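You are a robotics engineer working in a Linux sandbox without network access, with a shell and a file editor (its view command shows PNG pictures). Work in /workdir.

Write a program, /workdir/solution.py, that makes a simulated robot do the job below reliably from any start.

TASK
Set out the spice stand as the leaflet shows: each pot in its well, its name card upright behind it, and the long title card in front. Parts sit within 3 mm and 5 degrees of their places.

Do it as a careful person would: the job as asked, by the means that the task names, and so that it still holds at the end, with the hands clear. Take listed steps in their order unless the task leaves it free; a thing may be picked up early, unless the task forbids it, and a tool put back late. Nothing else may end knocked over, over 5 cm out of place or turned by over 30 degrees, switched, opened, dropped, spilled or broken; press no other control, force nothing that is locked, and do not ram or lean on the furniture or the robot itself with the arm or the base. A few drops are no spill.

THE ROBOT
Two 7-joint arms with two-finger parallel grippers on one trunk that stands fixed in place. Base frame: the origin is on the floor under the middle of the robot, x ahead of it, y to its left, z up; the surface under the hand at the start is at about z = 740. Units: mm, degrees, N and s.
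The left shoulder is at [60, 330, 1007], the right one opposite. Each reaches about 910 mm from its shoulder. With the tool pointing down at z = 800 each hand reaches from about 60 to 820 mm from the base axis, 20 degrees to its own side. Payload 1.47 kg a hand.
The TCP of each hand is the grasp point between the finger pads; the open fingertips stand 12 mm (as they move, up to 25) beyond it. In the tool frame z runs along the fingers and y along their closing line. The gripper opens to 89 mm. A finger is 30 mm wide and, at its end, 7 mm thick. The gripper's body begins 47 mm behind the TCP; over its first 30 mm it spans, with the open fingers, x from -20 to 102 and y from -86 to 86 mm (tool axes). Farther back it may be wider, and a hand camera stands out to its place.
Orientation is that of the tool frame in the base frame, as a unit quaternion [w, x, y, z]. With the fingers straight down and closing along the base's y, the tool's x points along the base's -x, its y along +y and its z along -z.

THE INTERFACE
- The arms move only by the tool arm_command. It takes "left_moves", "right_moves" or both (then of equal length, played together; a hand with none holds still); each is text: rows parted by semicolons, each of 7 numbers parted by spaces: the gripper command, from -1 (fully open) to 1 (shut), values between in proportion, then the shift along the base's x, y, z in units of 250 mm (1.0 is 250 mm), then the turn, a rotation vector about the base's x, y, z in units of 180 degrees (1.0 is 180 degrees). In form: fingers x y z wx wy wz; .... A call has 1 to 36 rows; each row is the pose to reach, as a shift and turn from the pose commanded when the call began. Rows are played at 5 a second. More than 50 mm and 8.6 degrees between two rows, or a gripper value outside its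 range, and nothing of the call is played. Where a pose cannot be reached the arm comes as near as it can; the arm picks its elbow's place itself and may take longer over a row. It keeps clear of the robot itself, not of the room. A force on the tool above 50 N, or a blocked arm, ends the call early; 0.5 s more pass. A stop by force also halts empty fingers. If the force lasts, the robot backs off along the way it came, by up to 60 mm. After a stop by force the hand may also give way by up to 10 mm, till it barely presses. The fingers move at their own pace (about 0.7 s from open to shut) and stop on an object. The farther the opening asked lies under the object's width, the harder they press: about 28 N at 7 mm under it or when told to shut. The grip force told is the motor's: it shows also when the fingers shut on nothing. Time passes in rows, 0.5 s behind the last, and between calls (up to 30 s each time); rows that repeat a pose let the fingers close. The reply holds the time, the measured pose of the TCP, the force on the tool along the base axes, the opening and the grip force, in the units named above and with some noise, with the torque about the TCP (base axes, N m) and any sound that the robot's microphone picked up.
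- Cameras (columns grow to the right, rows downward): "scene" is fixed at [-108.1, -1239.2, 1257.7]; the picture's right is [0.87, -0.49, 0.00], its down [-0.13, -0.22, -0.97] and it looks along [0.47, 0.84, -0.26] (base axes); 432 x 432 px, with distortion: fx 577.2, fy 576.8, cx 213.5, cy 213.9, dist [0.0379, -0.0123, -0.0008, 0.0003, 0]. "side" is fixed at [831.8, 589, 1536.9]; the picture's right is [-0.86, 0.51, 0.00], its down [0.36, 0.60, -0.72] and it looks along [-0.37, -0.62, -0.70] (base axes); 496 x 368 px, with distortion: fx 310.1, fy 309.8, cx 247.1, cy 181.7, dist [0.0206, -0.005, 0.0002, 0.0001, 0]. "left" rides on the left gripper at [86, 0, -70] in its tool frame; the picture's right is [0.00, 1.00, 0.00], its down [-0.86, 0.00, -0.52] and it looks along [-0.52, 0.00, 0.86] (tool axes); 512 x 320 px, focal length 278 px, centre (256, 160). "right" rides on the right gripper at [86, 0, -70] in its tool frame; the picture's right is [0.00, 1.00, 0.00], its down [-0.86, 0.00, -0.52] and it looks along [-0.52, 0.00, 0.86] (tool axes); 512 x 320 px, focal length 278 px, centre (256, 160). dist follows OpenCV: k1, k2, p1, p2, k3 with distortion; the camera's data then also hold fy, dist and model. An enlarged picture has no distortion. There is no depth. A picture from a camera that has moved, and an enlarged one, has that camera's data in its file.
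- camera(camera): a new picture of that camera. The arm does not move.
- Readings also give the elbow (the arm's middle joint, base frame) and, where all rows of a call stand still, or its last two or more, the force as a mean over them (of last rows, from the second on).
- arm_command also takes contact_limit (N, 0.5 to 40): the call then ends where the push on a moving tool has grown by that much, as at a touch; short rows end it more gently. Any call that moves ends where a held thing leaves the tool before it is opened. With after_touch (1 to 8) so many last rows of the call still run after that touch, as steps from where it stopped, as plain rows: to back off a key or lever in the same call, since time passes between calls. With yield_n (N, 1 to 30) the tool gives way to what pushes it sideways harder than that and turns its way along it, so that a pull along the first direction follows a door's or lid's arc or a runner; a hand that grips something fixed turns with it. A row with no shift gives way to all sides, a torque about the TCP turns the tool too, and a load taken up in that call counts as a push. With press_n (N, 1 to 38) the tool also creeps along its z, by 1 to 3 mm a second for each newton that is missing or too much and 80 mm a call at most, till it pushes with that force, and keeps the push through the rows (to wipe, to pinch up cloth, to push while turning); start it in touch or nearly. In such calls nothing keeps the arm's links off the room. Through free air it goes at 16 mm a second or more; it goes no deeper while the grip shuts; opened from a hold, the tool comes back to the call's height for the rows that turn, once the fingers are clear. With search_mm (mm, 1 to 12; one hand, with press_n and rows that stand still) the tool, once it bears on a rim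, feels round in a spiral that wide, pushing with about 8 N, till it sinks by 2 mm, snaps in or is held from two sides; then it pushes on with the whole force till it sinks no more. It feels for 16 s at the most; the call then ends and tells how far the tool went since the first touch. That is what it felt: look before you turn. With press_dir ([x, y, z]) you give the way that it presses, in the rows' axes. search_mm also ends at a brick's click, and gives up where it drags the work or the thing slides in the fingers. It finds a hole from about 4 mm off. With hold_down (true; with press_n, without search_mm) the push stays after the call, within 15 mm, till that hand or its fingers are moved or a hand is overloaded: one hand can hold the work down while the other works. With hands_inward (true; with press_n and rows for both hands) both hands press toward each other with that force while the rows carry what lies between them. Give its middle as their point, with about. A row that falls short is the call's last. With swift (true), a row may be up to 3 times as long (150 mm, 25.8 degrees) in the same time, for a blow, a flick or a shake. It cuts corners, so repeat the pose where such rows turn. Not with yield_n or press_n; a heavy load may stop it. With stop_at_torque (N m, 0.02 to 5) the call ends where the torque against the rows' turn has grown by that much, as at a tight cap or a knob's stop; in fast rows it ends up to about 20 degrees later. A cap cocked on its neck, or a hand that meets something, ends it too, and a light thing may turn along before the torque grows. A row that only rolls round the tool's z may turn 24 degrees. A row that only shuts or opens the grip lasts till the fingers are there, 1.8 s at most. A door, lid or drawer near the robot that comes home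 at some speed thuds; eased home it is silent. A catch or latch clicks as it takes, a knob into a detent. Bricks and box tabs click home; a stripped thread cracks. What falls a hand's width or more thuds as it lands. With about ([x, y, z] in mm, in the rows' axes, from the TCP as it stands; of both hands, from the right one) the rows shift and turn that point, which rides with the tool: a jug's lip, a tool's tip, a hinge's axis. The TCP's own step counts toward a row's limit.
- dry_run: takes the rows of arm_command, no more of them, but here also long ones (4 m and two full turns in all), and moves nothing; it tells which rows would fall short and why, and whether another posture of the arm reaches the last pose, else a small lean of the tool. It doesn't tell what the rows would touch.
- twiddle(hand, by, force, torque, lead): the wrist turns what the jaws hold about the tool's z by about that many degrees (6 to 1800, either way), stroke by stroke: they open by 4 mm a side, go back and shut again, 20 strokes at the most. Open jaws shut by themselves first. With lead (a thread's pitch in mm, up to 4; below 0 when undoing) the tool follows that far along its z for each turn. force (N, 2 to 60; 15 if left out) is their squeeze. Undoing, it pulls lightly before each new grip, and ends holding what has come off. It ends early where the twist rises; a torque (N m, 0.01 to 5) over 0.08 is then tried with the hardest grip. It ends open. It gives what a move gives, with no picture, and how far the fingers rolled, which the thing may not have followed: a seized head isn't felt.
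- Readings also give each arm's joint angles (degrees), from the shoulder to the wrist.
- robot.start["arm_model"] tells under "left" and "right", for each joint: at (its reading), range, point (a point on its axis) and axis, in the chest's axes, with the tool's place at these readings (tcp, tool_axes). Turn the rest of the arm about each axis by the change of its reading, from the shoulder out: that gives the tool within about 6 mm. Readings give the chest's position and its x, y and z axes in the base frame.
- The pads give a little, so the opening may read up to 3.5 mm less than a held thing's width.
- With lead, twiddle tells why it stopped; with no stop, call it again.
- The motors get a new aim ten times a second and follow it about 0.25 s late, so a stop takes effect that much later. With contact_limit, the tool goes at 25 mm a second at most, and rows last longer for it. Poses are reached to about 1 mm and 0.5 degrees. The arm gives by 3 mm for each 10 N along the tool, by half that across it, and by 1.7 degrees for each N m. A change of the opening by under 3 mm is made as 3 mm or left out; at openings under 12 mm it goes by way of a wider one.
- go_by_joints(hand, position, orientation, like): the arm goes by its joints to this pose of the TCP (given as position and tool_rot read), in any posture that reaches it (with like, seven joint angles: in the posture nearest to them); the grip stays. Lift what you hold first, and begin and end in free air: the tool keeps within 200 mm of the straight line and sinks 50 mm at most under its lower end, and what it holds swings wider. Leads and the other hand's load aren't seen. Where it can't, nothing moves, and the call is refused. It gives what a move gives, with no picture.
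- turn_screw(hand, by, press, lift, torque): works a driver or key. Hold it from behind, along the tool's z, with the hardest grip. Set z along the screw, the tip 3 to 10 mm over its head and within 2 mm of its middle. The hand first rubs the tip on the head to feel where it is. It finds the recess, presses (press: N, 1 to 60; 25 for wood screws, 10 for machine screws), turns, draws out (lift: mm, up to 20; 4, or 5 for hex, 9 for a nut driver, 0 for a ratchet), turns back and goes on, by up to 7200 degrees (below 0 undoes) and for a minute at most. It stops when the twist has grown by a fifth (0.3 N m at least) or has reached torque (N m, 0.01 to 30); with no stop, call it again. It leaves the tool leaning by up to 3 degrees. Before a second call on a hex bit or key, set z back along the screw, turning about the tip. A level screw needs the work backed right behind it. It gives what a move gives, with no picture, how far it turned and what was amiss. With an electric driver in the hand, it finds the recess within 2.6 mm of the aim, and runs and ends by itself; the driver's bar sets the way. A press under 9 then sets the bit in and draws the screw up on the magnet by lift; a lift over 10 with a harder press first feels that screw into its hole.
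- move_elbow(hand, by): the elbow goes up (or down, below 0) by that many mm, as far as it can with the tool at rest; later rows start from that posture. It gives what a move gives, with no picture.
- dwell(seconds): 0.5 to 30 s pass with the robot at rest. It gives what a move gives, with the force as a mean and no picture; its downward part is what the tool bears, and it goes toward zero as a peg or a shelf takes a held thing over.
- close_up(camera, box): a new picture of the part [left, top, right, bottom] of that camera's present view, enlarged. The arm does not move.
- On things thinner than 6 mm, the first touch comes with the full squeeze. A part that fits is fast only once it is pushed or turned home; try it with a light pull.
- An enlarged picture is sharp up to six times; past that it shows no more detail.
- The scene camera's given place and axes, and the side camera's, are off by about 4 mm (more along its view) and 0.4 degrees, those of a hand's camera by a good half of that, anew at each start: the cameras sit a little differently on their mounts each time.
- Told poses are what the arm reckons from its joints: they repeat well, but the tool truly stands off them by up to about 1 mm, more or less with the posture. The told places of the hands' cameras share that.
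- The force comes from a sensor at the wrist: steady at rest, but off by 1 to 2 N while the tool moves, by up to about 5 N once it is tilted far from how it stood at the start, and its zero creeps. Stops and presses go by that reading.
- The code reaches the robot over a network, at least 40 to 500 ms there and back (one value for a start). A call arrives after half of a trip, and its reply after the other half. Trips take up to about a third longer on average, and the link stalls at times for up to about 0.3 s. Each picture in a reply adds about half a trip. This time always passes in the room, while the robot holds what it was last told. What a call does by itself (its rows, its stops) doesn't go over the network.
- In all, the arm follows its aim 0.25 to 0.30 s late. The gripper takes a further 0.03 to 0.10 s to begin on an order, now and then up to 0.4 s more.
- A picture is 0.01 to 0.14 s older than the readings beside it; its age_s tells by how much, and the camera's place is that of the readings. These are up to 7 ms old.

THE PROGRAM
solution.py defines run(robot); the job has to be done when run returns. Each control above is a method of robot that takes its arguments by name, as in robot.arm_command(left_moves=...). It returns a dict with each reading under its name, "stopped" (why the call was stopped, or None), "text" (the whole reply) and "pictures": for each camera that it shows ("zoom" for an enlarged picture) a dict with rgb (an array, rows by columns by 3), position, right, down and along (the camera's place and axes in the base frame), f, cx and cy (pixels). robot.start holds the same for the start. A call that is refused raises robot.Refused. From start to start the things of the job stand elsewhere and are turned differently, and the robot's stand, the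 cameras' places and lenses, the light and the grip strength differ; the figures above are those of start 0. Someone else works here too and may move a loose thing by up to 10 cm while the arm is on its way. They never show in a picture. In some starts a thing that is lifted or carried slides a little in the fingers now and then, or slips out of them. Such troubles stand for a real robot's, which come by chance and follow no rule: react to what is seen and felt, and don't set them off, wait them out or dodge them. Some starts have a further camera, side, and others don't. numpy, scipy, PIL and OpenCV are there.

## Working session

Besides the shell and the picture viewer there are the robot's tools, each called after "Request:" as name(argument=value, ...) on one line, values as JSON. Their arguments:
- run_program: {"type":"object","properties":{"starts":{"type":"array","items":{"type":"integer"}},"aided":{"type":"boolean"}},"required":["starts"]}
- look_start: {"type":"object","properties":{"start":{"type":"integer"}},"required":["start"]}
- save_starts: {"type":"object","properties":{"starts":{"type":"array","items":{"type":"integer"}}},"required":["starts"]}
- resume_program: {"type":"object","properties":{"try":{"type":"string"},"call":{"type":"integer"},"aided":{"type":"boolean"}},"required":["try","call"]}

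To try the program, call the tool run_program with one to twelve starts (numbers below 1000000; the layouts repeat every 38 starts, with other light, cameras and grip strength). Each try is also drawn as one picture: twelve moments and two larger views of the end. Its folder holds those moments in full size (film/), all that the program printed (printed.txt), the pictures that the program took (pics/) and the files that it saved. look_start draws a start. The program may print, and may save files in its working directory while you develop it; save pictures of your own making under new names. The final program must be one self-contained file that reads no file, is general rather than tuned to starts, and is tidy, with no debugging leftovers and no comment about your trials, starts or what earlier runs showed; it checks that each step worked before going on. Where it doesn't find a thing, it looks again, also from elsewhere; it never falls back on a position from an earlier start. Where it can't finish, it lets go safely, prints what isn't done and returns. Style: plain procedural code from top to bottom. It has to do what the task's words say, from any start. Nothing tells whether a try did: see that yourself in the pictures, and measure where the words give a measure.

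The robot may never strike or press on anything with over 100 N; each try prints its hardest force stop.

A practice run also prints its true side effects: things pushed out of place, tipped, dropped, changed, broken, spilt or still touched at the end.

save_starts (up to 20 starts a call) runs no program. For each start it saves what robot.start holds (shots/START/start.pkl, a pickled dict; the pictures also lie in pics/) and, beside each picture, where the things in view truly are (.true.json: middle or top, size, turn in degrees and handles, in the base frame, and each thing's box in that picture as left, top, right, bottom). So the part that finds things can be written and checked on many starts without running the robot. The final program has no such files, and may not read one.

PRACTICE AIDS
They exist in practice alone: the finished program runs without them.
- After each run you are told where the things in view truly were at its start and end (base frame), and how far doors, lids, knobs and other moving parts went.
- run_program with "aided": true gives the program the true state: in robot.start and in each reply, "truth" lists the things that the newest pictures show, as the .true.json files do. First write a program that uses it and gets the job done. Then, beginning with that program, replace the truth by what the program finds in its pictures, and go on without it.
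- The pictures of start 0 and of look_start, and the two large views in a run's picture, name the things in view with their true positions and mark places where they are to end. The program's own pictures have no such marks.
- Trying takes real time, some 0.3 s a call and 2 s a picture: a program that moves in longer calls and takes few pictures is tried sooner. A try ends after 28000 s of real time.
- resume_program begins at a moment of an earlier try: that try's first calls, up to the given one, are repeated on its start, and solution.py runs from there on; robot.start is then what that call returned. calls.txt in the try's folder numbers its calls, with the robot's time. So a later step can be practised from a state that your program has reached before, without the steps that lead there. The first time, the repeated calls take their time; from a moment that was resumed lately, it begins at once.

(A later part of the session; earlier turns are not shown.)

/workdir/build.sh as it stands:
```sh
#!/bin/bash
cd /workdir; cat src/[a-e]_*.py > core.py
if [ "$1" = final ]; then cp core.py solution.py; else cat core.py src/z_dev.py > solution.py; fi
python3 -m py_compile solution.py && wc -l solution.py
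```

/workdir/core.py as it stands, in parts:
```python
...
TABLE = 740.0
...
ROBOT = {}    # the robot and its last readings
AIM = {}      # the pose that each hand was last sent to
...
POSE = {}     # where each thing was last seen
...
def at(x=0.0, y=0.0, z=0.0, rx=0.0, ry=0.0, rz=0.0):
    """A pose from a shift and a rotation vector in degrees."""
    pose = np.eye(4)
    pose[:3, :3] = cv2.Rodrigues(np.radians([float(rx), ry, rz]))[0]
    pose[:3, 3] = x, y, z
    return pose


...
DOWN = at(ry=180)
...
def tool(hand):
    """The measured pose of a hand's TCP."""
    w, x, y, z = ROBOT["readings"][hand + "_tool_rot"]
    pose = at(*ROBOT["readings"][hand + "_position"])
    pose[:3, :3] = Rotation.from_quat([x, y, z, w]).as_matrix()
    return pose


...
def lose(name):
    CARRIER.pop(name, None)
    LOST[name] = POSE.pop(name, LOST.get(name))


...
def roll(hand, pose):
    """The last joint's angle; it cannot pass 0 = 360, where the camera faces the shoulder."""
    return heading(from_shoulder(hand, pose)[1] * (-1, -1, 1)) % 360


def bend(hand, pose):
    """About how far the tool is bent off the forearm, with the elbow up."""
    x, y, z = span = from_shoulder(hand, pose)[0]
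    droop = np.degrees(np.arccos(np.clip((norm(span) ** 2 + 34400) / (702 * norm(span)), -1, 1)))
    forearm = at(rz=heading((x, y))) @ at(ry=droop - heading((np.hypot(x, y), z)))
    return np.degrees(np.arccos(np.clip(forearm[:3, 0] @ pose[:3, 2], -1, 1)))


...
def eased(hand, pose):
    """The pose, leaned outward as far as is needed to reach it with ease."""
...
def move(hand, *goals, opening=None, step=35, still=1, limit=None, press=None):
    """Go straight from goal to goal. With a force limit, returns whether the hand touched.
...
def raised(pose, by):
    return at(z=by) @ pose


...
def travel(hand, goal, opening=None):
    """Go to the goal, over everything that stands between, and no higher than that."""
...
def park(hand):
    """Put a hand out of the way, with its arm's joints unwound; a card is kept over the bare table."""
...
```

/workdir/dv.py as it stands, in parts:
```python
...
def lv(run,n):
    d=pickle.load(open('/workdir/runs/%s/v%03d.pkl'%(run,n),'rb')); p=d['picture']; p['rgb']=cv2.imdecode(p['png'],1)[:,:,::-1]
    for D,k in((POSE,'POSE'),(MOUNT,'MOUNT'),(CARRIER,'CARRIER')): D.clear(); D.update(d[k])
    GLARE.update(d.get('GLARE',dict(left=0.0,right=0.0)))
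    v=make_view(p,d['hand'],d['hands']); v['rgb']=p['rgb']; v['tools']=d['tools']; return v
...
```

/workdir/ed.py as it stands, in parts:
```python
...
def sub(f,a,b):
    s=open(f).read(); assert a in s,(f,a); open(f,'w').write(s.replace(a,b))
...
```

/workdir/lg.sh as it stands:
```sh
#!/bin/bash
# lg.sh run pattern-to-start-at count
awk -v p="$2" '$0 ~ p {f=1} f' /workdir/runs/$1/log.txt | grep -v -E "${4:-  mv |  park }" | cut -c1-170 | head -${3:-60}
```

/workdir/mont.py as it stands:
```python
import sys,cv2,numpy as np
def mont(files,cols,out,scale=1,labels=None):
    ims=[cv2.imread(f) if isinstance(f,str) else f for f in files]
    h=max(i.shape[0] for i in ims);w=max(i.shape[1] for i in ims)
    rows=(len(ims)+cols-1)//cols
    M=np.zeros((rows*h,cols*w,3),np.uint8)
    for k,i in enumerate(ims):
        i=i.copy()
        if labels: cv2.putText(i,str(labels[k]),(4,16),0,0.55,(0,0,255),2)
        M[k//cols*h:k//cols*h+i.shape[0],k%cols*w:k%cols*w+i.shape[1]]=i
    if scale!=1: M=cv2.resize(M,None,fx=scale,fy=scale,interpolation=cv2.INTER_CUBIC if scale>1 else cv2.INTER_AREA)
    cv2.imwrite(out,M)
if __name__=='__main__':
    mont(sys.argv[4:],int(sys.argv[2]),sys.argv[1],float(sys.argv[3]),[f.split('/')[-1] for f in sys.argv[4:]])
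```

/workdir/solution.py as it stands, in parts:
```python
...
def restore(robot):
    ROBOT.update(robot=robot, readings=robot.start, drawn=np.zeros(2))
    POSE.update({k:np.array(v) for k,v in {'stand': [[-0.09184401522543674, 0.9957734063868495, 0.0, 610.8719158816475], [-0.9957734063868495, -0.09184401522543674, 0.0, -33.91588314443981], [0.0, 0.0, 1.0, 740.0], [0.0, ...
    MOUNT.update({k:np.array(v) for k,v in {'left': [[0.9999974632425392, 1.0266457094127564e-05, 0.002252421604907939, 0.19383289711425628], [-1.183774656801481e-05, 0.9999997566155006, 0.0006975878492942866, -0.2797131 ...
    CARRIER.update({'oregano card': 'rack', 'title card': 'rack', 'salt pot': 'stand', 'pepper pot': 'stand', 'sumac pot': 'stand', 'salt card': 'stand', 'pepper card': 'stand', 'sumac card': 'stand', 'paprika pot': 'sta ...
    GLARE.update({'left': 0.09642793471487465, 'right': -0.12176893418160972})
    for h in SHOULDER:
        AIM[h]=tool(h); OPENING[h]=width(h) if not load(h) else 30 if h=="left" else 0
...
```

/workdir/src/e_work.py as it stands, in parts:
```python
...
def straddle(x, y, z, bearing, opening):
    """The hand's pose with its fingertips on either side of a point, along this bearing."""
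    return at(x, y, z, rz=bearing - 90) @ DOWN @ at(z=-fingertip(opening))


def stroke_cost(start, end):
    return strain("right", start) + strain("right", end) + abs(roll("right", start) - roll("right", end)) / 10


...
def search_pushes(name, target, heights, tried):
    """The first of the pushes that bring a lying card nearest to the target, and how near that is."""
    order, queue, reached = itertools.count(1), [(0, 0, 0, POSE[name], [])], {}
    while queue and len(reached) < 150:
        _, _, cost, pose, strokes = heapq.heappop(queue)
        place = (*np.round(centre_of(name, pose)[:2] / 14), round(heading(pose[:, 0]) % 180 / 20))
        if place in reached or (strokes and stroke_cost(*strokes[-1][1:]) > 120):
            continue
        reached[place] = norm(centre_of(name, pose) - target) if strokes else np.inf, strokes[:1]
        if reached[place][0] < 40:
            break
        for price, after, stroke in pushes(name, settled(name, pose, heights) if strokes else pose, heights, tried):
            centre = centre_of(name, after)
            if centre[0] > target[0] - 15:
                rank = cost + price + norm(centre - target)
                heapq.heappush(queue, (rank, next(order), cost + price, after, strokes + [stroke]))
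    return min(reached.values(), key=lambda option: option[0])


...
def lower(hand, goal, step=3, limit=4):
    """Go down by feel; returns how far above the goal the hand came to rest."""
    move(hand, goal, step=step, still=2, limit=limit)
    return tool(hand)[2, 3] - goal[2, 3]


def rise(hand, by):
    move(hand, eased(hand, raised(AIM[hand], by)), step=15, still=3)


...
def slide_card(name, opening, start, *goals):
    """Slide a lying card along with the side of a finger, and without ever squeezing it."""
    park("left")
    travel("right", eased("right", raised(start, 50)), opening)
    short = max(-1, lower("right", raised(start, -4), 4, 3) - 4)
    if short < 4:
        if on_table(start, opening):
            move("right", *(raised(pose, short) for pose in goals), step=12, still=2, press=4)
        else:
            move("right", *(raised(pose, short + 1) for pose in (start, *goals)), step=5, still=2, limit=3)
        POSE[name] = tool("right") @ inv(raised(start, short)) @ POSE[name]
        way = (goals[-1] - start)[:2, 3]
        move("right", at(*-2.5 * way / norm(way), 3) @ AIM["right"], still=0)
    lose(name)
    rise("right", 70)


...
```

```bash
cd /workdir && cut -c1-420 runs/075_start1003/log.txt | grep -E "mv|lower" ; cat > x.py <<'E'
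def run(robot):
    restore(robot); ROBOT["home"]=POSE["stand"]
    park("left")
    for a,b,lim,st in (((330,-640),(480,-640),15,12),((330,-640),(480,-640),20,12),((330,-640),(480,-640),30,12),((330,-640),(480,-640),15,5),((760,-470),(850,-520),20,12)):
        s=eased("right",straddle(*a,TABLE,90,16))
        travel("right",raised(s,60),16)
        short=lower("right",raised(s,-4),4,3)-4
        try:
            r=move("right",raised(at(b[0]-a[0],b[1]-a[1])@s,short),step=st,still=2,press=4,limit=lim)
            print("R",lim,r,tool("right")[:3,3],ROBOT["readings"]["stopped"])
        except Exception as e: print("EXC",e)
        move("right",at(-3,0,3)@AIM["right"],still=0)
        rise("right",70)
E
python3 exp.py 073_start1003 72 x.py dev
```

```text
 981.2   mv r [ 330. -641.  824.] e [ 0.2 -0.8  0. ] 0.5 sl 308 roll 49 w 15.5 F [-0.  0.  0.] j [-26   3 -23]  
 985.6   mv r [ 330. -641.  766.] e [ 0.3 -1.1 -5.8] 0.5 sl 314 roll 49 w 15.5 F [-1.  0.  1.] j [-27  13 -20] stopped in row 18 (right hand): the force on the tool changed by as much as was asked; the commanded pose now lies on the row's line, as far along as the tool got 
 985.6   lower short 5.8
 987.1   mv r [ 339. -641.  766.] e [141.1  -1.3   0.2] 0.5 sl 307 roll 48 w 15.5 F [-0.  0.  0.] j [-27  14 -20] stopped in row 2 (right hand): the force on the tool changed by as much as was asked; the commanded pose now lies on the row's line, as far along as the tool got 
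 988.1   mv r [ 335. -642.  769.] e [ 0.8 -0.7 -0.3] 0.1 sl 309 roll 48 w 15.5 F [0. 0. 0.] j [-27  13 -21]  
 990.5   mv r [ 336. -642.  839.] e [ 0.3 -0.8  0. ] 0.1 sl 300 roll 48 w 15.5 F [-0.  0.  0.] j [-25   2 -24]  
 994.3   mv r [ 700. -470.  824.] e [ 0.5 -0.1 -0.1] 0.3 sl 67 roll 12 w 15.5 F [-0. -0.  0.] j [-7 45 -8]  
 998.5   mv r [ 700. -470.  766.] e [ 0.1 -0.4 -6.1] 0.2 sl 70 roll 12 w 15.5 F [-0.  0.  1.] j [-7 50 -8] stopped in row 17 (right hand): the force on the tool changed by as much as was asked; the commanded pose now lies on the row's line, as far along as the tool got 
 998.5   lower short 6.1
 999.9   mv r [ 707. -472.  767.] e [142.9  47.5  -0.1] 0.2 sl 62 roll 12 w 15.5 F [0. 0. 0.] j [-7 52 -8] stopped in row 2 (right hand): the force on the tool changed by as much as was asked; the commanded pose now lies on the row's line, as far along as the tool got 
1001.0   mv r [ 705. -473.  770.] e [-0.5 -0.4 -0.1] 0.1 sl 65 roll 12 w 15.5 F [ 0.  0. -0.] j [-7 51 -8]  
1003.4   mv r [ 704. -473.  839.] e [-0.2 -0.2  0.6] 0.1 sl 60 roll 12 w 15.5 F [-0.  0.  0.] j [ -6  45 -10]  
```

Request:
resume_program(try="073_start1003", call=370, aided=true)

```text
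start 1003: the program ran to its end; ended at 1057 s after 28 calls; force stops 0; side effects: none; picture: runs/076_start1003/film.png
truly, at the start (base frame, mm): spice stand middle [646.0, -35.0, 768.0], turned -95.0 degrees; paprika pot middle [692.0, 182.0, 771.0], turned 1.0 degrees; paprika name card middle [760.0, -352.0, 785.0], turned -88.0 degrees; turmeric pot middle [600.0, 250.0, 771.0], turned -90.0 degrees; turmeric name card middle [756.0, -208.0, 785.0], turned -88.0 degrees; oregano pot middle [760.0, 168.0, 771.0], turned -90.0 degrees; oregano name card middle [676.0, -210.0, 785.0], turned -88.0 degrees; salt pot middle [680.0, 250.0, 771.0], turned -90.0 degrees; salt name card middle [680.0, -354.0, 785.0], turned -88.0 degrees; pepper pot middle [600.0, 168.0, 771.0], turned -90.0 degrees; pepper name card middle [758.0, -280.0, 785.0], turned -88.0 degrees; sumac pot middle [760.0, 250.0, 771.0], turned -90.0 degrees; sumac name card middle [678.0, -282.0, 785.0], turned -88.0 degrees; long title card middle [598.0, -284.0, 771.0], turned -88.0 degrees; red lead middle [606.0, -560.0, 743.0]; blue lead middle [606.0, -710.0, 743.0]
truly, at the end (base frame, mm): spice stand middle [610.0, -34.0, 768.0], turned -95.0 degrees; paprika pot middle [573.0, 44.0, 776.0], turned -5.0 degrees; paprika name card middle [612.0, 41.0, 790.0], turned -95.0 degrees; turmeric pot middle [567.0, -30.0, 776.0], turned -116.0 degrees; turmeric name card middle [797.0, -196.0, 753.0], turned -88.0 degrees; oregano pot middle [560.0, -104.0, 776.0], turned 20.0 degrees; oregano name card middle [676.0, -210.0, 785.0], turned -88.0 degrees; salt pot middle [658.0, 36.0, 802.0], turned -105.0 degrees; salt name card middle [697.0, 33.0, 816.0],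 turned -95.0 degrees; pepper pot middle [652.0, -37.0, 802.0], turned -115.0 degrees; pepper name card middle [690.0, -41.0, 816.0], turned -95.0 degrees; sumac pot middle [645.0, -111.0, 802.0], turned -145.0 degrees; sumac name card middle [683.0, -115.0, 816.0], turned -95.0 degrees; long title card middle [598.0, -284.0, 771.0], turned -88.0 degrees; red plug middle [715.0, -523.0, 747.0], turned -90.0 degrees; red plug middle [715.0, -598.0, 747.0], turned -90.0 degrees
R 15 True [ 342.5 -641.   766. ] stopped in row 2 (right hand): the force on the tool changed by as much as was asked; the commanded pose now lies on the row's line, as far along as the tool got
R 20 False [ 480.3 -641.   766.4] None
R 30 False [ 480.4 -640.6  766.1] None
R 15 False [ 480.4 -639.3  766. ] None
R 20 True [ 776.5 -475.9  767.8] stopped in row 2 (right hand): the force on the tool changed by as much as was asked; the commanded pose now lies on the row's line, as far along as the tool got
```

```bash
cd /workdir && cat h1.py && python3 - <<'E'
from dv import *
v=lv('074_start1003',24)
t=v['tools']['right']
s=eased("right",straddle(833,-452,TABLE,90,0)); 
for rz in range(0,360,90):
    s=eased("right",at(833,-452,767,rz=rz)@DOWN); e=at(-382,-13)@s
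    print(rz,s[:3,2],round(roll("right",s)),round(roll("right",e)),bend("right",s),bend("right",e),stroke_cost(s,e))
E
tail -5 h_a.txt h_b.txt
```

```text
"""offline: random landings, planner iterated with a crude settle model"""
from dv import *
from scipy.optimize import linprog
import os,random
FAR=int(os.environ.get("FAR",0))
def layouts():
    L={}
    for r in sorted(glob.glob('runs/06[0-3]_start*')):
        s=int(r.split('start')[1])%38
        f=sorted(glob.glob(r+'/v0[12]*.pkl'))
        if not f: continue
        d=pickle.load(open(f[-1],'rb'))
        if all(k in d['POSE'] for k in ('stand','rack','pot board')): L[s]={k:d['POSE'][k] for k in ('stand','rack','pot board')}
    return L
def height(pts,name):
    h=np.full(len(pts),TABLE)
    for P,half in things(name):
        l=(np.c_[pts,np.full(len(pts),P[2,3])]-P[:3,3])@P[:3,:3]
        ins=(np.abs(l[:,:2])<half[:2]).all(1); h[ins]=np.maximum(h[ins],P[2,3]+half[2])
    return h
def settle(name,x,y,yaw):
    Lh,Hh=CARD_SIZE[name]
    uv=np.array(list(itertools.product(np.linspace(-Lh/2,Lh/2,int(Lh/2)),np.linspace(-Hh/2,Hh/2,int(Hh/2)))))
    g=np.zeros(2)
    for _ in range(2):
        w=uv/np.sqrt(1+g**2)
        pts=placed(at(x,y,rz=yaw),np.c_[w,0*w[:,0]])[:,:2]; h=height(pts,name)
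        if h.max()>TABLE+(25 if not FAR else 83) or any(clearance(np.c_[pts,np.full(len(pts),POSE[c][2,3]+20)],[(POSE[c]@BOXES[c][0][0],BOXES[c][0][1])])<0.5 for c in CARDS if c in POSE and c!=name): return None
        r=linprog([1,0,0],-np.c_[np.ones(len(w)),w],-h,bounds=[(None,None)]*3)
        z,g=r.x[0],r.x[1:]
    if norm(g)>0.7: return None
    ex=np.array([1,0,g[0]]); n=np.array([-g[0],-g[1],1]); ex/=norm(ex); n/=norm(n); ez=np.cross(n,ex)
    P=np.eye(4); P[:3,:3]=np.c_[ex,np.cross(ez,ex),ez]; P[:3,3]=n*1.15
    return at(x,y,z,rz=yaw)@P@inv(MIDDLE[name])
def scene(rng,L):
    s=rng.choice(list(L)); POSE.clear(); CARRIER.clear(); POSE.update(L[s])
    k=rng.choice(7,p=[.155]*6+[.07]); name=CARDS[k]; order=list(rng.permutation(6))+[6]
    for n in STEPS[:STEPS.index(name)]: POSE[n]=POSE['stand']@SEAT[n]; CARRIER[n]='stand'
    for j in range(k+1,7): POSE[CARDS[j]]=POSE['rack']@RACK_SEAT[CARDS[order[j]]]; CARRIER[CARDS[j]]='rack'
    own=POSE['rack']@RACK_SEAT[CARDS[order[k]]]
    while True:
        to=(POSE['stand']@SEAT[name]-own)[:2,3]; dist=norm(to); to/=dist
        xy=own[:2,3]+to*(rng.exponential(30) if not FAR else rng.uniform(0.2,1.05)*dist)+rng.normal(0,12,2)+own[:2,1]*rng.normal(0,30)
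        yaw=heading(own[:,0])+180*rng.integers(2)+(rng.normal(0,15) if rng.uniform()<0.7 else rng.uniform(0,180))
        P=settle(name,*xy,yaw)
        if P is not None: break
    POSE[name]=P; return s,name
def play(name,rng,verbose=False):
    ROBOT.pop('rack home',0); ROBOT['edge']=190.; tp=np.array([290,OPEN_SIDE,TABLE]); track=[POSE[name]]; tried=[]
    for i in range(12):
        if norm(centre_of(name,POSE[name])-tp+(40,0,0))<75: return 'ok',track
        if i==0 or centre_of(name,POSE[name])[2]>TABLE+25:
            if centre_of(name,POSE[name])[2]>TABLE+25 and plan_face_grip(name): return 'face',track
        t=time.time(); true=POSE[name]
        for rep in range(3):
            POSE[name]=at(*rng.normal(0,(0.8,0.8,1.0))+(0,0,-0.5))@true@MIDDLE[name]@at(0,0,0,*rng.normal(0,0.8,3))@inv(MIDDLE[name])
            try:
                r=plan_slide(name,tp,tried)
                if r is None:
                    print('   (rack)'); ROBOT['rack home']=POSE['rack']; POSE[name]=true
                    if centre_of(name,true)[2]>TABLE+12: CARRIER[name]='rack'
                    note('rack',at(y=-34)@POSE['rack']); CARRIER.pop(name,None); true=POSE[name]; continue
                op,start,end=r; break
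            except Trouble: print('   (no room)')
        else: return 'noroom',track
        POSE[name]=true
        tried.append(start); TT.append(time.time()-t)
        way=(end-start)[:3,3]; l=norm(way); way/=l
        P=at(*way*(l-4))@POSE[name]; c=centre_of(name,P); yaw=heading(P[:,0])
        skew=(heading(way)-yaw+45)%90-45
        if verbose: print(' op %d'%op,start[:3,3].round(),start[:3,2],'roll %d skew %d'%(roll('right',start),skew),end[:3,3].round(),'%.1f s'%TT[-1])
        for t in range(60):
            k=1-t/60
            c2=c-(1-k)*way*l*0.3
            Q=settle(name,*(c2[:2]+rng.normal(0,1.5,2)),yaw+skew*k*min(1,l/40)*rng.uniform(0.6,1)+rng.normal(0,2))
            if Q is not None and centre_of(name,Q)[2]<c[2]+3+t/5: break
        if Q is None: return 'model',track
        POSE[name]=Q; track.append(Q)
    return 'loop',track
TT=[]
def sketch(name,track):
    im=np.full((480,500,3),255,np.uint8); f=lambda p:np.c_[(350-p[:,1])/2.2,(950-p[:,0])/1.7*1.7/2.2].astype(np.int32)
    for P,h in things(name): cv2.polylines(im,[cv2.convexHull(f(skin([(P,h)],999)))],True,(120,120,120))
    for i,P in enumerate(track): cv2.polylines(im,[cv2.convexHull(f(placed(P,skin(BOXES[name],999))))],True,(0,0,255) if i==0 else (200,0,0))
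    return im[:400]
if __name__=='__main__':
    L=layouts(); a,b=int(sys.argv[1]),int(sys.argv[2]); res=[]; ims=[]; lab=[]; t0=time.time(); ns=[]
    for seed in range(a,b):
        rng=np.random.default_rng(seed); s,name=scene(rng,L)
        t1=time.time(); r,track=play(name,rng,b-a==1); print(seed,name,r,len(track)-1,'%.0f s'%(time.time()-t1),placed(inv(POSE['rack']),centre_of(name,track[0])).round(),placed(inv(POSE['stand']),centre_of(name,track[0])).round(),flush=True); res.append(r); ns.append(len(track)-1)
        if r not in('ok','face') or b-a==1 or len(track)>8: ims.append(sketch(name,track)); lab.append('%d %s %s %d'%(seed,name[:4],r,len(track)-1))
    from collections import Counter
    print(len(L),Counter(res),'strokes',Counter(n for n,r in zip(ns,res) if r=='ok'),'%.0f s'%(time.time()-t0)); print(lab,'plan time mean %.1f max %.1f'%(np.mean(TT),max(TT)))
    if ims: mont(ims[:12],4,'/workdir/v/h%s.png'%(sys.argv[3] if len(sys.argv)>3 else ''),1,lab[:12])
0 [ 0.31 -0.05 -0.95] 9 22 71.58714448714079 20.711500237724735 198.20076956854527
90 [ 0.31 -0.05 -0.95] 99 112 71.58714448714079 20.711500237724753 113.49947736827923
180 [ 0.31 -0.05 -0.95] 189 202 71.5871444871408 20.711500237724753 133.0668583248556
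270 [ 0.31 -0.05 -0.95] 279 292 71.58714448714079 20.711500237724735 113.49947736827934tail: option used in invalid context -- 5
```

```bash
cd /workdir && cat > p32.py <<'E'
from ed import *
sub(W,'stroke_cost(*strokes[-1][1:]) > 120','stroke_cost(*strokes[-1][1:]) > 85')
sub(W,'''step=12, still=2, press=4)''','''step=5, still=2, limit=22, press=4)''')
sub(W,'''        POSE[name] = tool("right") @ inv(raised(start, short)) @ POSE[name]
        way = (goals[-1] - start)[:2, 3]
        move("right", at(*-2.5 * way / norm(way), 3) @ AIM["right"], still=0)
    lose(name)
    rise("right", 70)
''','''        POSE[name] = tool("right") @ inv(raised(start, short)) @ POSE[name]
    lose(name)
    way = (goals[-1] - start)[:2, 3]
    move("right", at(*-2.5 * way / norm(way), 3) @ AIM["right"], still=0)
    rise("right", 70)
''')
E
python3 p32.py && grep -n "limit=22" src/e_work.py && (timeout 560 python3 h1.py 0 25 a > h_a.txt 2>&1 & FAR=1 timeout 560 python3 h1.py 100 125 b > h_b.txt 2>&1; wait; tail -n 3 h_a.txt; tail -n 3 h_b.txt)
```

```text
747:            move("right", *(raised(pose, short) for pose in goals), step=5, still=2, limit=22, press=4)
24 sumac card ok 5 6 s [ 66. 110.  17.] [292. 208.  17.]
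38 Counter({'ok': 25}) strokes Counter({3: 10, 4: 7, 5: 4, 8: 2, 7: 1, 6: 1}) 178 s
['9 pepp ok 8', '17 pepp ok 8'] plan time mean 1.5 max 16.3
124 oregano card ok 3 2 s [-203.  -77.   56.] [ 59. -30.  56.]
38 Counter({'ok': 24, 'face': 1}) strokes Counter({3: 9, 5: 6, 4: 3, 7: 2, 6: 2, 10: 1, 2: 1}) 296 s
['114 salt ok 10'] plan time mean 2.6 max 83.2
```

```bash
cd /workdir && ./build.sh && (echo; echo 'POOL = CARDS; NDROP = 2; FAR = 0.25'; cat hook_drop.py) >> solution.py
```

```text
2094 solution.py
```

Request:
run_program(starts=[1003,1007,431,401,405,410], aided=true)

```text
start 1003: the program ran to its end; ended at 2749 s after 892 calls; force stops 0; side effects: vd blue lead a was pushed out of place; vd red lead b was pushed out of place; vd red lead a was pushed out of place; vd red lead was pushed out of place; picture: runs/077_start1003/film.png
truly, at the start (base frame, mm): spice stand middle [646.0, -35.0, 768.0], turned -95.0 degrees; paprika pot middle [692.0, 182.0, 771.0], turned 1.0 degrees; paprika name card middle [760.0, -352.0, 785.0], turned -88.0 degrees; turmeric pot middle [600.0, 250.0, 771.0], turned -90.0 degrees; turmeric name card middle [756.0, -208.0, 785.0], turned -88.0 degrees; oregano pot middle [760.0, 168.0, 771.0], turned -90.0 degrees; oregano name card middle [676.0, -210.0, 785.0], turned -88.0 degrees; salt pot middle [680.0, 250.0, 771.0], turned -90.0 degrees; salt name card middle [680.0, -354.0, 785.0], turned -88.0 degrees; pepper pot middle [600.0, 168.0, 771.0], turned -90.0 degrees; pepper name card middle [758.0, -280.0, 785.0], turned -88.0 degrees; sumac pot middle [760.0, 250.0, 771.0], turned -90.0 degrees; sumac name card middle [678.0, -282.0, 785.0], turned -88.0 degrees; long title card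 middle [598.0, -284.0, 771.0], turned -88.0 degrees; red lead middle [606.0, -560.0, 743.0]; blue lead middle [606.0, -710.0, 743.0]
truly, at the end (base frame, mm): spice stand middle [610.0, -34.0, 768.0], turned -95.0 degrees; paprika pot middle [574.0, 43.0, 776.0], turned -5.0 degrees; paprika name card middle [612.0, 39.0, 790.0], turned -95.0 degrees; turmeric pot middle [567.0, -31.0, 776.0], turned -115.0 degrees; turmeric name card middle [606.0, -34.0, 790.0], turned -95.0 degrees; oregano pot middle [561.0, -104.0, 776.0], turned -92.0 degrees; oregano name card middle [600.0, -108.0, 790.0], turned -95.0 degrees; salt pot middle [659.0, 36.0, 802.0], turned -106.0 degrees; salt name card middle [697.0, 32.0, 816.0], turned -95.0 degrees; pepper pot middle [652.0, -39.0, 802.0], turned -114.0 degrees; pepper name card middle [691.0, -42.0, 816.0], turned -95.0 degrees; sumac pot middle [645.0, -111.0, 802.0], turned -157.0 degrees; sumac name card middle [684.0, -115.0, 816.0], turned -95.0 degrees; long title card middle [523.0, -27.0, 765.0], turned -95.0 degrees; grey card board middle [590.0, -382.0, 752.0], turned -120.0 degrees; red plug middle [581.0, -645.0, 747.0], turned -86.0 degrees
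real 1672 s [" ['turmeric card']", ' []'] straighten 0 ['Trouble: the sumac pot slipped out of the fingers.', 'Trouble: the paprika card was let fall.', 'Trouble: the turmeric card was let fall.', 'Trouble: the right arm was stopped: it fell short.', 'Trouble: the right arm was stopped: it fell short.', 'Trouble: the turmeric card could not be picked up.', 'Trouble: the turmeric card slipped out of the fingers.', 'The turmeric card is put off till the end.', 'The spice stand is set out.'] VERDICT ok worst 1.3

start 1007: the program ran to its end; ended at 1594 s after 604 calls; force stops 0; side effects: none; picture: runs/077_start1007/film.png
truly, at the start (base frame, mm): spice stand middle [609.0, 111.0, 768.0], turned -94.0 degrees; paprika pot middle [622.0, 310.0, 771.0], turned -100.0 degrees; paprika name card middle [710.0, -249.0, 785.0], turned -93.0 degrees; turmeric pot middle [558.0, 405.0, 771.0], turned -100.0 degrees; turmeric name card middle [716.0, -105.0, 785.0], turned -93.0 degrees; oregano pot middle [685.0, 287.0, 771.0], turned -9.0 degrees; oregano name card middle [637.0, -102.0, 785.0], turned -93.0 degrees; salt pot middle [637.0, 391.0, 771.0], turned -100.0 degrees; salt name card middle [630.0, -246.0, 785.0], turned -93.0 degrees; pepper pot middle [544.0, 324.0, 771.0], turned -100.0 degrees; pepper name card middle [713.0, -177.0, 785.0], turned -93.0 degrees; sumac pot middle [716.0, 377.0, 771.0], turned -100.0 degrees; sumac name card middle [633.0, -174.0, 785.0], turned -93.0 degrees; long title card middle [553.0, -170.0, 771.0], turned -93.0 degrees; blue lead middle [556.0, -560.0, 743.0]; yellow lead middle [556.0, -710.0, 743.0]
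truly, at the end (base frame, mm): spice stand middle [575.0, 109.0, 768.0], turned -95.0 degrees; paprika pot middle [539.0, 186.0, 776.0], turned -75.0 degrees; paprika name card middle [578.0, 184.0, 790.0], turned -95.0 degrees; turmeric pot middle [533.0, 113.0, 776.0], turned -135.0 degrees; turmeric name card middle [571.0, 110.0, 790.0], turned -95.0 degrees; oregano pot middle [526.0, 39.0, 776.0], turned -24.0 degrees; oregano name card middle [565.0, 36.0, 790.0], turned -95.0 degrees; salt pot middle [624.0, 179.0, 802.0], turned -115.0 degrees; salt name card middle [663.0, 176.0, 816.0], turned 85.0 degrees; pepper pot middle [618.0, 105.0, 802.0], turned -125.0 degrees; pepper name card middle [656.0, 102.0, 816.0], turned -95.0 degrees; sumac pot middle [611.0, 32.0, 802.0], turned -125.0 degrees; sumac name card middle [650.0, 28.0, 816.0], turned -95.0 degrees; long title card middle [489.0, 117.0, 765.0], turned -95.0 degrees; red lead middle [556.0, -410.0, 743.0]; blue lead middle [556.0, -560.0, 743.0]
real 1011 s [" ['salt card', 'pepper card']"] straighten 0 ['Trouble: the salt card was let fall.', 'Trouble: the paprika card was let fall.', 'Trouble: the title card slipped out of the fingers.', 'The spice stand is set out.'] VERDICT ok worst 1.2

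start 431: the program ran to its end; ended at 2795 s after 1083 calls; force stops 0; side effects: none; picture: runs/077_start431/film.png
truly, at the start (base frame, mm): spice stand middle [616.0, 22.0, 768.0], turned -90.0 degrees; paprika pot middle [627.0, 224.0, 771.0], turned -85.0 degrees; paprika name card middle [714.0, -300.0, 785.0], turned -86.0 degrees; turmeric pot middle [541.0, 299.0, 771.0], turned -85.0 degrees; turmeric name card middle [703.0, -156.0, 785.0], turned -86.0 degrees; oregano pot middle [707.0, 230.0, 771.0], turned -85.0 degrees; oregano name card middle [624.0, -162.0, 785.0], turned -86.0 degrees; salt pot middle [620.0, 305.0, 771.0], turned -85.0 degrees; salt name card middle [634.0, -305.0, 785.0], turned -86.0 degrees; pepper pot middle [547.0, 217.0, 771.0], turned -85.0 degrees; pepper name card middle [709.0, -228.0, 785.0], turned -86.0 degrees; sumac pot middle [700.0, 312.0, 771.0], turned -85.0 degrees; sumac name card middle [629.0, -233.0, 785.0], turned -86.0 degrees; long title card middle [549.0, -239.0, 771.0], turned -86.0 degrees; blue lead middle [556.0, -660.0, 743.0]; yellow lead middle [556.0, -810.0, 743.0]
truly, at the end (base frame, mm): spice stand middle [616.0, 22.0, 768.0], turned -90.0 degrees; paprika pot middle [573.0, 96.0, 776.0], turned -106.0 degrees; paprika name card middle [426.0, -487.0, 741.0], turned -73.0 degrees; turmeric pot middle [573.0, 22.0, 776.0], turned -106.0 degrees; turmeric name card middle [611.0, 22.0, 790.0], turned -91.0 degrees; oregano pot middle [572.0, -52.0, 776.0], turned -116.0 degrees; oregano name card middle [611.0, -52.0, 790.0], turned -90.0 degrees; salt pot middle [657.0, 96.0, 802.0], turned -105.0 degrees; salt name card middle [697.0, 96.0, 816.0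], turned -90.0 degrees; pepper pot middle [657.0, 21.0, 802.0], turned -96.0 degrees; pepper name card middle [696.0, 21.0, 816.0], turned 89.0 degrees; sumac pot middle [657.0, -52.0, 802.0], turned -130.0 degrees; sumac name card middle [696.0, -52.0, 816.0], turned 89.0 degrees; long title card middle [529.0, 23.0, 765.0], turned -91.0 degrees; grey pot board middle [624.0, 264.0, 746.0], turned -85.0 degrees; red lead middle [555.0, -519.0, 743.0]
real 1802 s [" ['paprika card']"] straighten 0 ['Trouble: the pepper card was let fall.', 'Trouble: the sumac card was let fall.', 'Trouble: the sumac card slipped out of the fingers.', 'Trouble: the paprika card could not be seated as it lay in the fingers.', 'Trouble: the paprika card could not be seated as it lay in the fingers.', 'Trouble: the paprika card could not be seated as it lay in the fingers.', 'Trouble: the paprika card could not be seated as it lay in the fingers.', 'Trouble: the paprika card could not be seated as it lay in the fingers.', 'The paprika card is put off till the end.', 'Trouble: the paprika card slipped out of the fingers.', 'Trouble: the right arm was stopped: it fell short.', 'EXC <run_path>._Late: watchdog'] VERDICT ['paprika card [ 583. -186.  -49.] tilt 90'] worst 613.9

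start 401: the program ran to its end; ended at 777 s after 345 calls; force stops 0; side effects: none; picture: runs/077_start401/film.png
truly, at the start (base frame, mm): spice stand middle [667.0, 71.0, 768.0], turned -87.0 degrees; paprika pot middle [693.0, 276.0, 771.0], turned -91.0 degrees; paprika name card middle [753.0, -259.0, 785.0], turned -88.0 degrees; turmeric pot middle [615.0, 360.0, 771.0], turned -91.0 degrees; turmeric name card middle [747.0, -115.0, 785.0], turned -88.0 degrees; oregano pot middle [773.0, 275.0, 771.0], turned -91.0 degrees; oregano name card middle [667.0, -118.0, 785.0], turned -88.0 degrees; salt pot middle [695.0, 358.0, 771.0], turned -91.0 degrees; salt name card middle [673.0, -262.0, 785.0], turned -88.0 degrees; pepper pot middle [595.0, 287.0, 771.0], turned 94.0 degrees; pepper name card middle [750.0, -187.0, 785.0], turned -88.0 degrees; sumac pot middle [775.0, 357.0, 771.0], turned -91.0 degrees; sumac name card middle [670.0, -190.0, 785.0], turned -88.0 degrees; long title card middle [590.0, -193.0, 771.0], turned -88.0 degrees; blue lead middle [606.0, -610.0, 743.0]; yellow lead middle [606.0, -760.0, 743.0]
truly, at the end (base frame, mm): spice stand middle [630.0, 70.0, 768.0], turned -87.0 degrees; paprika pot middle [582.0, 140.0, 776.0], turned -107.0 degrees; paprika name card middle [621.0, 142.0, 790.0], turned -87.0 degrees; turmeric pot middle [586.0, 67.0, 776.0], turned -118.0 degrees; turmeric name card middle [625.0, 69.0, 790.0], turned -87.0 degrees; oregano pot middle [590.0, -6.0, 776.0], turned -109.0 degrees; oregano name card middle [629.0, -3.0, 790.0], turned -87.0 degrees; salt pot middle [667.0, 145.0, 802.0], turned -106.0 degrees; salt name card middle [706.0, 147.0, 816.0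], turned -87.0 degrees; pepper pot middle [671.0, 72.0, 802.0], turned 78.0 degrees; pepper name card middle [710.0, 74.0, 816.0], turned -87.0 degrees; sumac pot middle [675.0, -1.0, 802.0], turned -121.0 degrees; sumac name card middle [714.0, 1.0, 816.0], turned 93.0 degrees; long title card middle [543.0, 65.0, 765.0], turned -87.0 degrees; red lead middle [606.0, -460.0, 743.0]; blue lead middle [606.0, -610.0, 743.0]
real 429 s [' []'] straighten 0 ['Trouble: the sumac card was let fall.', 'Trouble: the oregano card was let fall.', 'The spice stand is set out.'] VERDICT ok worst 2.0

start 405: the program ran to its end; ended at 1267 s after 516 calls; force stops 0; side effects: none; picture: runs/077_start405/film.png
truly, at the start (base frame, mm): spice stand middle [677.0, -25.0, 768.0], turned -92.0 degrees; paprika pot middle [679.0, 158.0, 771.0], turned -90.0 degrees; paprika name card middle [771.0, -360.0, 785.0], turned -83.0 degrees; turmeric pot middle [604.0, 260.0, 771.0], turned 175.0 degrees; turmeric name card middle [752.0, -217.0, 785.0], turned -83.0 degrees; oregano pot middle [759.0, 158.0, 771.0], turned -90.0 degrees; oregano name card middle [673.0, -227.0, 785.0], turned -83.0 degrees; salt pot middle [679.0, 240.0, 771.0], turned -90.0 degrees; salt name card middle [692.0, -370.0, 785.0], turned -83.0 degrees; pepper pot middle [599.0, 157.0, 771.0], turned -90.0 degrees; pepper name card middle [762.0, -288.0, 785.0], turned -83.0 degrees; sumac pot middle [759.0, 240.0, 771.0], turned -90.0 degrees; sumac name card middle [682.0, -299.0, 785.0], turned -83.0 degrees; long title card middle [603.0, -309.0, 771.0], turned -83.0 degrees; grey pot board middle [679.0, 199.0, 746.0], turned -90.0 degrees; red lead middle [606.0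, -560.0, 743.0]
truly, at the end (base frame, mm): spice stand middle [643.0, -27.0, 768.0], turned -92.0 degrees; paprika pot middle [602.0, 48.0, 776.0], turned -102.0 degrees; paprika name card middle [642.0, 46.0, 790.0], turned -92.0 degrees; turmeric pot middle [599.0, -26.0, 776.0], turned 137.0 degrees; turmeric name card middle [639.0, -27.0, 790.0], turned -92.0 degrees; oregano pot middle [596.0, -99.0, 776.0], turned -96.0 degrees; oregano name card middle [636.0, -100.0, 790.0], turned -92.0 degrees; salt pot middle [687.0, 44.0, 802.0], turned -110.0 degrees; salt name card middle [726.0, 43.0, 816.0], turned -92.0 degrees; pepper pot middle [684.0, -29.0, 802.0], turned -101.0 degrees; pepper name card middle [723.0, -30.0, 816.0], turned -92.0 degrees; sumac pot middle [681.0, -102.0, 802.0], turned -133.0 degrees; sumac name card middle [721.0, -103.0, 816.0], turned -92.0 degrees; long title card middle [556.0, -24.0, 765.0], turned -92.0 degrees; red lead middle [606.0, -560.0, 743.0]; red plug middle [715.0, -523.0, 747.0], turned -90.0 degrees
real 781 s [" ['pepper card']"] straighten 0 ['Trouble: the paprika card was let fall.', 'Trouble: the oregano card was let fall.', 'The spice stand is set out.'] VERDICT ok worst 1.6

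start 410: the program ran to its end; ended at 1562 s after 567 calls; force stops 0; side effects: none; picture: runs/077_start410/film.png
truly, at the start (base frame, mm): spice stand middle [666.0, -27.0, 768.0], turned -97.0 degrees; paprika pot middle [665.0, 178.0, 771.0], turned -88.0 degrees; paprika name card middle [735.0, -357.0, 785.0], turned -91.0 degrees; turmeric pot middle [582.0, 257.0, 771.0], turned -88.0 degrees; turmeric name card middle [737.0, -213.0, 785.0], turned -91.0 degrees; oregano pot middle [745.0, 182.0, 771.0], turned -88.0 degrees; oregano name card middle [657.0, -212.0, 785.0], turned -91.0 degrees; salt pot middle [648.0, 260.0, 771.0], turned 127.0 degrees; salt name card middle [655.0, -356.0, 785.0], turned -91.0 degrees; pepper pot middle [579.0, 189.0, 771.0], turned 114.0 degrees; pepper name card middle [736.0, -285.0, 785.0], turned -91.0 degrees; sumac pot middle [742.0, 264.0, 771.0], turned -88.0 degrees; sumac name card middle [656.0, -284.0, 785.0], turned -91.0 degrees; long title card middle [576.0, -283.0, 771.0], turned -91.0 degrees; red lead middle [606.0, -560.0, 743.0]; blue lead middle [606.0, -710.0, 743.0]
truly, at the end (base frame, mm): spice stand middle [630.0, -23.0, 768.0], turned -96.0 degrees; paprika pot middle [595.0, 56.0, 776.0], turned -93.0 degrees; paprika name card middle [634.0, 51.0, 790.0], turned -96.0 degrees; turmeric pot middle [588.0, -18.0, 776.0], turned -114.0 degrees; turmeric name card middle [626.0, -23.0, 790.0], turned -96.0 degrees; oregano pot middle [578.0, -92.0, 776.0], turned -103.0 degrees; oregano name card middle [618.0, -97.0, 790.0], turned 84.0 degrees; salt pot middle [680.0, 46.0, 802.0], turned 122.0 degrees; salt name card middle [719.0, 41.0, 816.0],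 turned -96.0 degrees; pepper pot middle [671.0, -28.0, 802.0], turned 88.0 degrees; pepper name card middle [710.0, -33.0, 816.0], turned -96.0 degrees; sumac pot middle [663.0, -101.0, 802.0], turned -154.0 degrees; sumac name card middle [702.0, -106.0, 816.0], turned -96.0 degrees; long title card middle [544.0, -13.0, 765.0], turned -96.0 degrees; red lead middle [606.0, -561.0, 743.0]; red plug middle [715.0, -523.0, 747.0], turned -90.0 degrees
real 967 s [' []'] straighten 0 ['Trouble: the paprika card was let fall.', 'Trouble: the turmeric card was let fall.', 'Trouble: the oregano card could not be taken.', 'The spice stand is set out.'] VERDICT ok worst 1.6
```

```bash
cd /workdir && ./lg.sh 077_start431 "PART paprika card" 110
```

```text
1853.6 PART paprika card
1859.4   fit v129 rack [ 551.9 -245.4  740.    -0.    -0.  -106.3] q 0.90
1859.4   fit v129 paprika card [ 608.9 -336.7  752.    -0.1   -0.  -106.1] q 0.61
1863.5   lower short -0.4
1873.3   fit v130 stand [614.5  21.9 740.   -0.   -0.  -90.8] q 0.86
1873.3   fit v131 stand [615.7  23.3 740.1  -0.    0.  -90.4] q 0.83
1873.3 HELD paprika card [0. 0. 0. 0. 0. 0.]
1873.3   fit v132 stand [614.5  21.9 740.   -0.   -0.  -90.8] q 0.85
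1873.3   fit v133 stand [615.9  23.3 740.1  -0.    0.  -90.4] q 0.83
1873.3 HELD paprika card [0. 0. 0. 0. 0. 0.]
1887.2   fit v134 stand [614.3  21.6 740.   -0.   -0.  -90.8] q 0.85
1887.2   fit v135 stand [615.8  22.7 740.2  -0.   -0.  -90.4] q 0.85
1887.2 HELD paprika card [  1.88  -0.     6.47  -0.   -13.18   0.  ]
1889.4   fit v136 stand [614.3  21.8 740.   -0.   -0.  -90.7] q 0.90
1889.4   fit v137 stand [615.8  22.9 740.3  -0.    0.  -90.4] q 0.85
1889.4 HELD paprika card [ 0.13  0.   -0.41  0.   -0.26  0.  ]
1893.2   lower short 12.6
1898.7   fit v138 stand [614.3  21.8 740.   -0.   -0.  -90.8] q 0.91
1898.7   fit v139 stand [615.8  22.9 740.3  -0.    0.  -90.4] q 0.84
1898.7 HELD paprika card [-0.28  0.   -0.2   0.    0.39  0.  ]
1902.3   lower short 12.0
1906.3   fit v140 stand [614.2  21.8 740.   -0.   -0.  -90.7] q 0.88
1906.3   fit v141 stand [615.8  22.9 740.3  -0.    0.  -90.4] q 0.84
1906.3 HELD paprika card [ 0.52  0.   -0.14 -0.   -0.62  0.  ]
1910.4   lower short 12.2
1923.0   fit v142 stand [614.2  21.9 740.   -0.   -0.  -90.7] q 0.89
1923.0   fit v143 stand [615.6  23.3 740.    0.    0.1 -90.4] q 0.85
1923.0 HELD paprika card [-0.91 -0.    0.01 -0.    0.16 -0.  ]
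1926.8   lower short 12.2
Trouble: the paprika card could not be seated as it lay in the fingers.
1928.6 REGROUP None lost {}  right joints allow a turn about the tool's z of: [250.0, -140.0] 
1938.5   fit v144 stand [614.9  22.9 740.   -0.   -0.  -90.4] q 0.88
1938.5 PULL [0. 0. 0.]
1938.5 PART paprika card
1951.5   fit v145 stand [614.2  21.9 740.   -0.   -0.  -90.7] q 0.91
1951.5   fit v146 stand [615.6  23.3 740.   -0.    0.  -90.4] q 0.85
1951.5 HELD paprika card [ 0.61  0.   -3.75  0.    0.43 -0.  ]
1955.0   lower short 13.1
1956.8   fit v147 stand [614.3  21.8 740.   -0.   -0.  -90.7] q 0.88
1956.8   fit v148 stand [615.6  23.3 740.1  -0.    0.1 -90.4] q 0.86
1956.8 HELD paprika card [0. 0. 0. 0. 0. 0.]
1970.2   fit v149 stand [614.3  21.9 740.   -0.   -0.  -90.7] q 0.88
1970.2   fit v150 stand [615.8  22.9 740.4  -0.    0.  -90.4] q 0.83
1970.2 HELD paprika card [-0.    0.   -0.29  0.    0.04  0.  ]
1973.8   lower short 12.5
1977.8   fit v151 stand [614.4  22.2 740.   -0.   -0.  -90.7] q 0.89
1977.8   fit v152 stand [615.9  22.9 740.4  -0.    0.  -90.4] q 0.85
1977.8 HELD paprika card [-0.56  0.    0.27  0.    0.15  0.  ]
1981.7   lower short 13.0
1987.2   fit v153 stand [614.2  21.9 740.   -0.   -0.  -90.7] q 0.89
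1987.2   fit v154 stand [615.8  22.9 740.4  -0.    0.  -90.4] q 0.84
1987.2 HELD paprika card [ 0.33  0.   -0.01  0.    0.14  0.  ]
1990.7   lower short 12.9
1994.7   fit v155 stand [614.2  22.  740.   -0.   -0.  -90.8] q 0.88
1994.7   fit v156 stand [615.8  22.9 740.4  -0.    0.  -90.4] q 0.85
1994.7 HELD paprika card [ 0.36 -0.   -0.13 -0.    0.01  0.  ]
1998.5   lower short 12.8
2011.0   fit v157 stand [614.3  22.1 740.   -0.   -0.  -90.7] q 0.89
2011.0   fit v158 stand [615.5  23.3 740.3  -0.    0.1 -90.4] q 0.86
2011.0 HELD paprika card [-0.04  0.    0.12 -0.   -0.5  -0.  ]
2014.4   lower short 13.1
Trouble: the paprika card could not be seated as it lay in the fingers.
2016.2 REGROUP None lost {}  right joints allow a turn about the tool's z of: [260.0, -140.0] 
2026.6   fit v159 stand [615.1  22.9 740.   -0.   -0.  -90.4] q 0.89
2026.6 PULL [0. 0. 0.]
2026.6 PART paprika card
2039.9   fit v160 stand [614.1  22.  740.   -0.   -0.  -90.7] q 0.88
2039.9   fit v161 stand [615.5  23.1 740.   -0.    0.  -90.4] q 0.87
2039.9 HELD paprika card [-3.42  0.   -5.55  0.    2.94  0.  ]
2043.7   fit v162 stand [614.3  21.9 740.   -0.   -0.  -90.8] q 0.85
2043.7   fit v163 stand [615.5  23.1 740.    0.    0.  -90.4] q 0.87
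2043.7 HELD paprika card [ 0.45 -0.    0.29 -0.   -0.18 -0.  ]
2047.1   lower short 13.6
2062.0   fit v164 stand [614.4  21.9 740.   -0.   -0.  -90.7] q 0.87
2062.0   fit v165 stand [615.8  22.6 740.3  -0.    0.  -90.4] q 0.84
2062.0 HELD paprika card [-0.62  0.    0.03  0.    0.27  0.  ]
2065.6   lower short 13.5
2069.6   fit v166 stand [614.6  22.1 740.   -0.   -0.  -90.7] q 0.89
2069.6   fit v167 stand [615.8  22.6 740.3  -0.    0.  -90.4] q 0.85
2069.6 HELD paprika card [-0.33  0.   -0.1   0.    0.04  0.  ]
2073.7   lower short 13.4
2079.1   fit v168 stand [614.4  21.8 740.   -0.   -0.  -90.7] q 0.86
2079.1   fit v169 stand [615.8  22.6 740.3  -0.    0.  -90.4] q 0.84
2079.1 HELD paprika card [ 0.63  0.   -0.23  0.   -0.31  0.  ]
2082.9   lower short 13.1
2087.0   fit v170 stand [614.4  22.1 740.   -0.   -0.  -90.7] q 0.89
2087.0   fit v171 stand [615.8  22.6 740.3  -0.    0.  -90.4] q 0.85
2087.0 HELD paprika card [-0.24  0.   -0.04 -0.   -0.04  0.  ]
2090.8   lower short 13.2
2103.5   fit v172 stand [614.4  22.  740.   -0.   -0.  -90.8] q 0.85
2103.5   fit v173 stand [615.6  23.5 740.   -0.    0.1 -90.4] q 0.87
2103.5 HELD paprika card [ 0.  0.  0. -0.  0.  0.]
Trouble: the paprika card could not be seated as it lay in the fingers.
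2103.5 REGROUP None lost {}  left joints allow a turn about the tool's z of: [60.0, -360.0] 
2113.7   fit v174 stand [614.8  22.8 740.   -0.   -0.  -90.4] q 0.89
2113.7 PULL [0. 0. 0.]
2113.7 PART paprika card
2126.9   fit v175 stand [614.3  21.7 740.   -0.   -0.  -90.8] q 0.87
2126.9   fit v176 stand [615.7  23.3 740.1  -0.    0.  -90.4] q 0.87
2126.9 HELD paprika card [ 0.82  0.    0.84  0.   -0.36 -0.  ]
2130.4   lower short 13.9
2132.2   fit v177 stand [614.4  21.8 740.   -0.   -0.  -90.7] q 0.87
2132.2   fit v178 stand [615.7  23.3 740.1  -0.    0.  -90.4] q 0.86
2132.2 HELD paprika card [ 0.05 -0.    0.11 -0.   -0.13 -0.  ]
2135.6   lower short 14.4
2150.7   fit v179 stand [614.5  22.1 740.   -0.   -0.  -90.7] q 0.87
2150.7   fit v180 stand [615.9  22.7 740.2  -0.    0.  -90.4] q 0.83
2150.7 HELD paprika card [-1.61  0.   -0.09  0.    0.5   0.  ]
2154.3   lower short 13.9
2158.5   fit v181 stand [614.2  21.9 740.   -0.   -0.  -90.7] q 0.89
```

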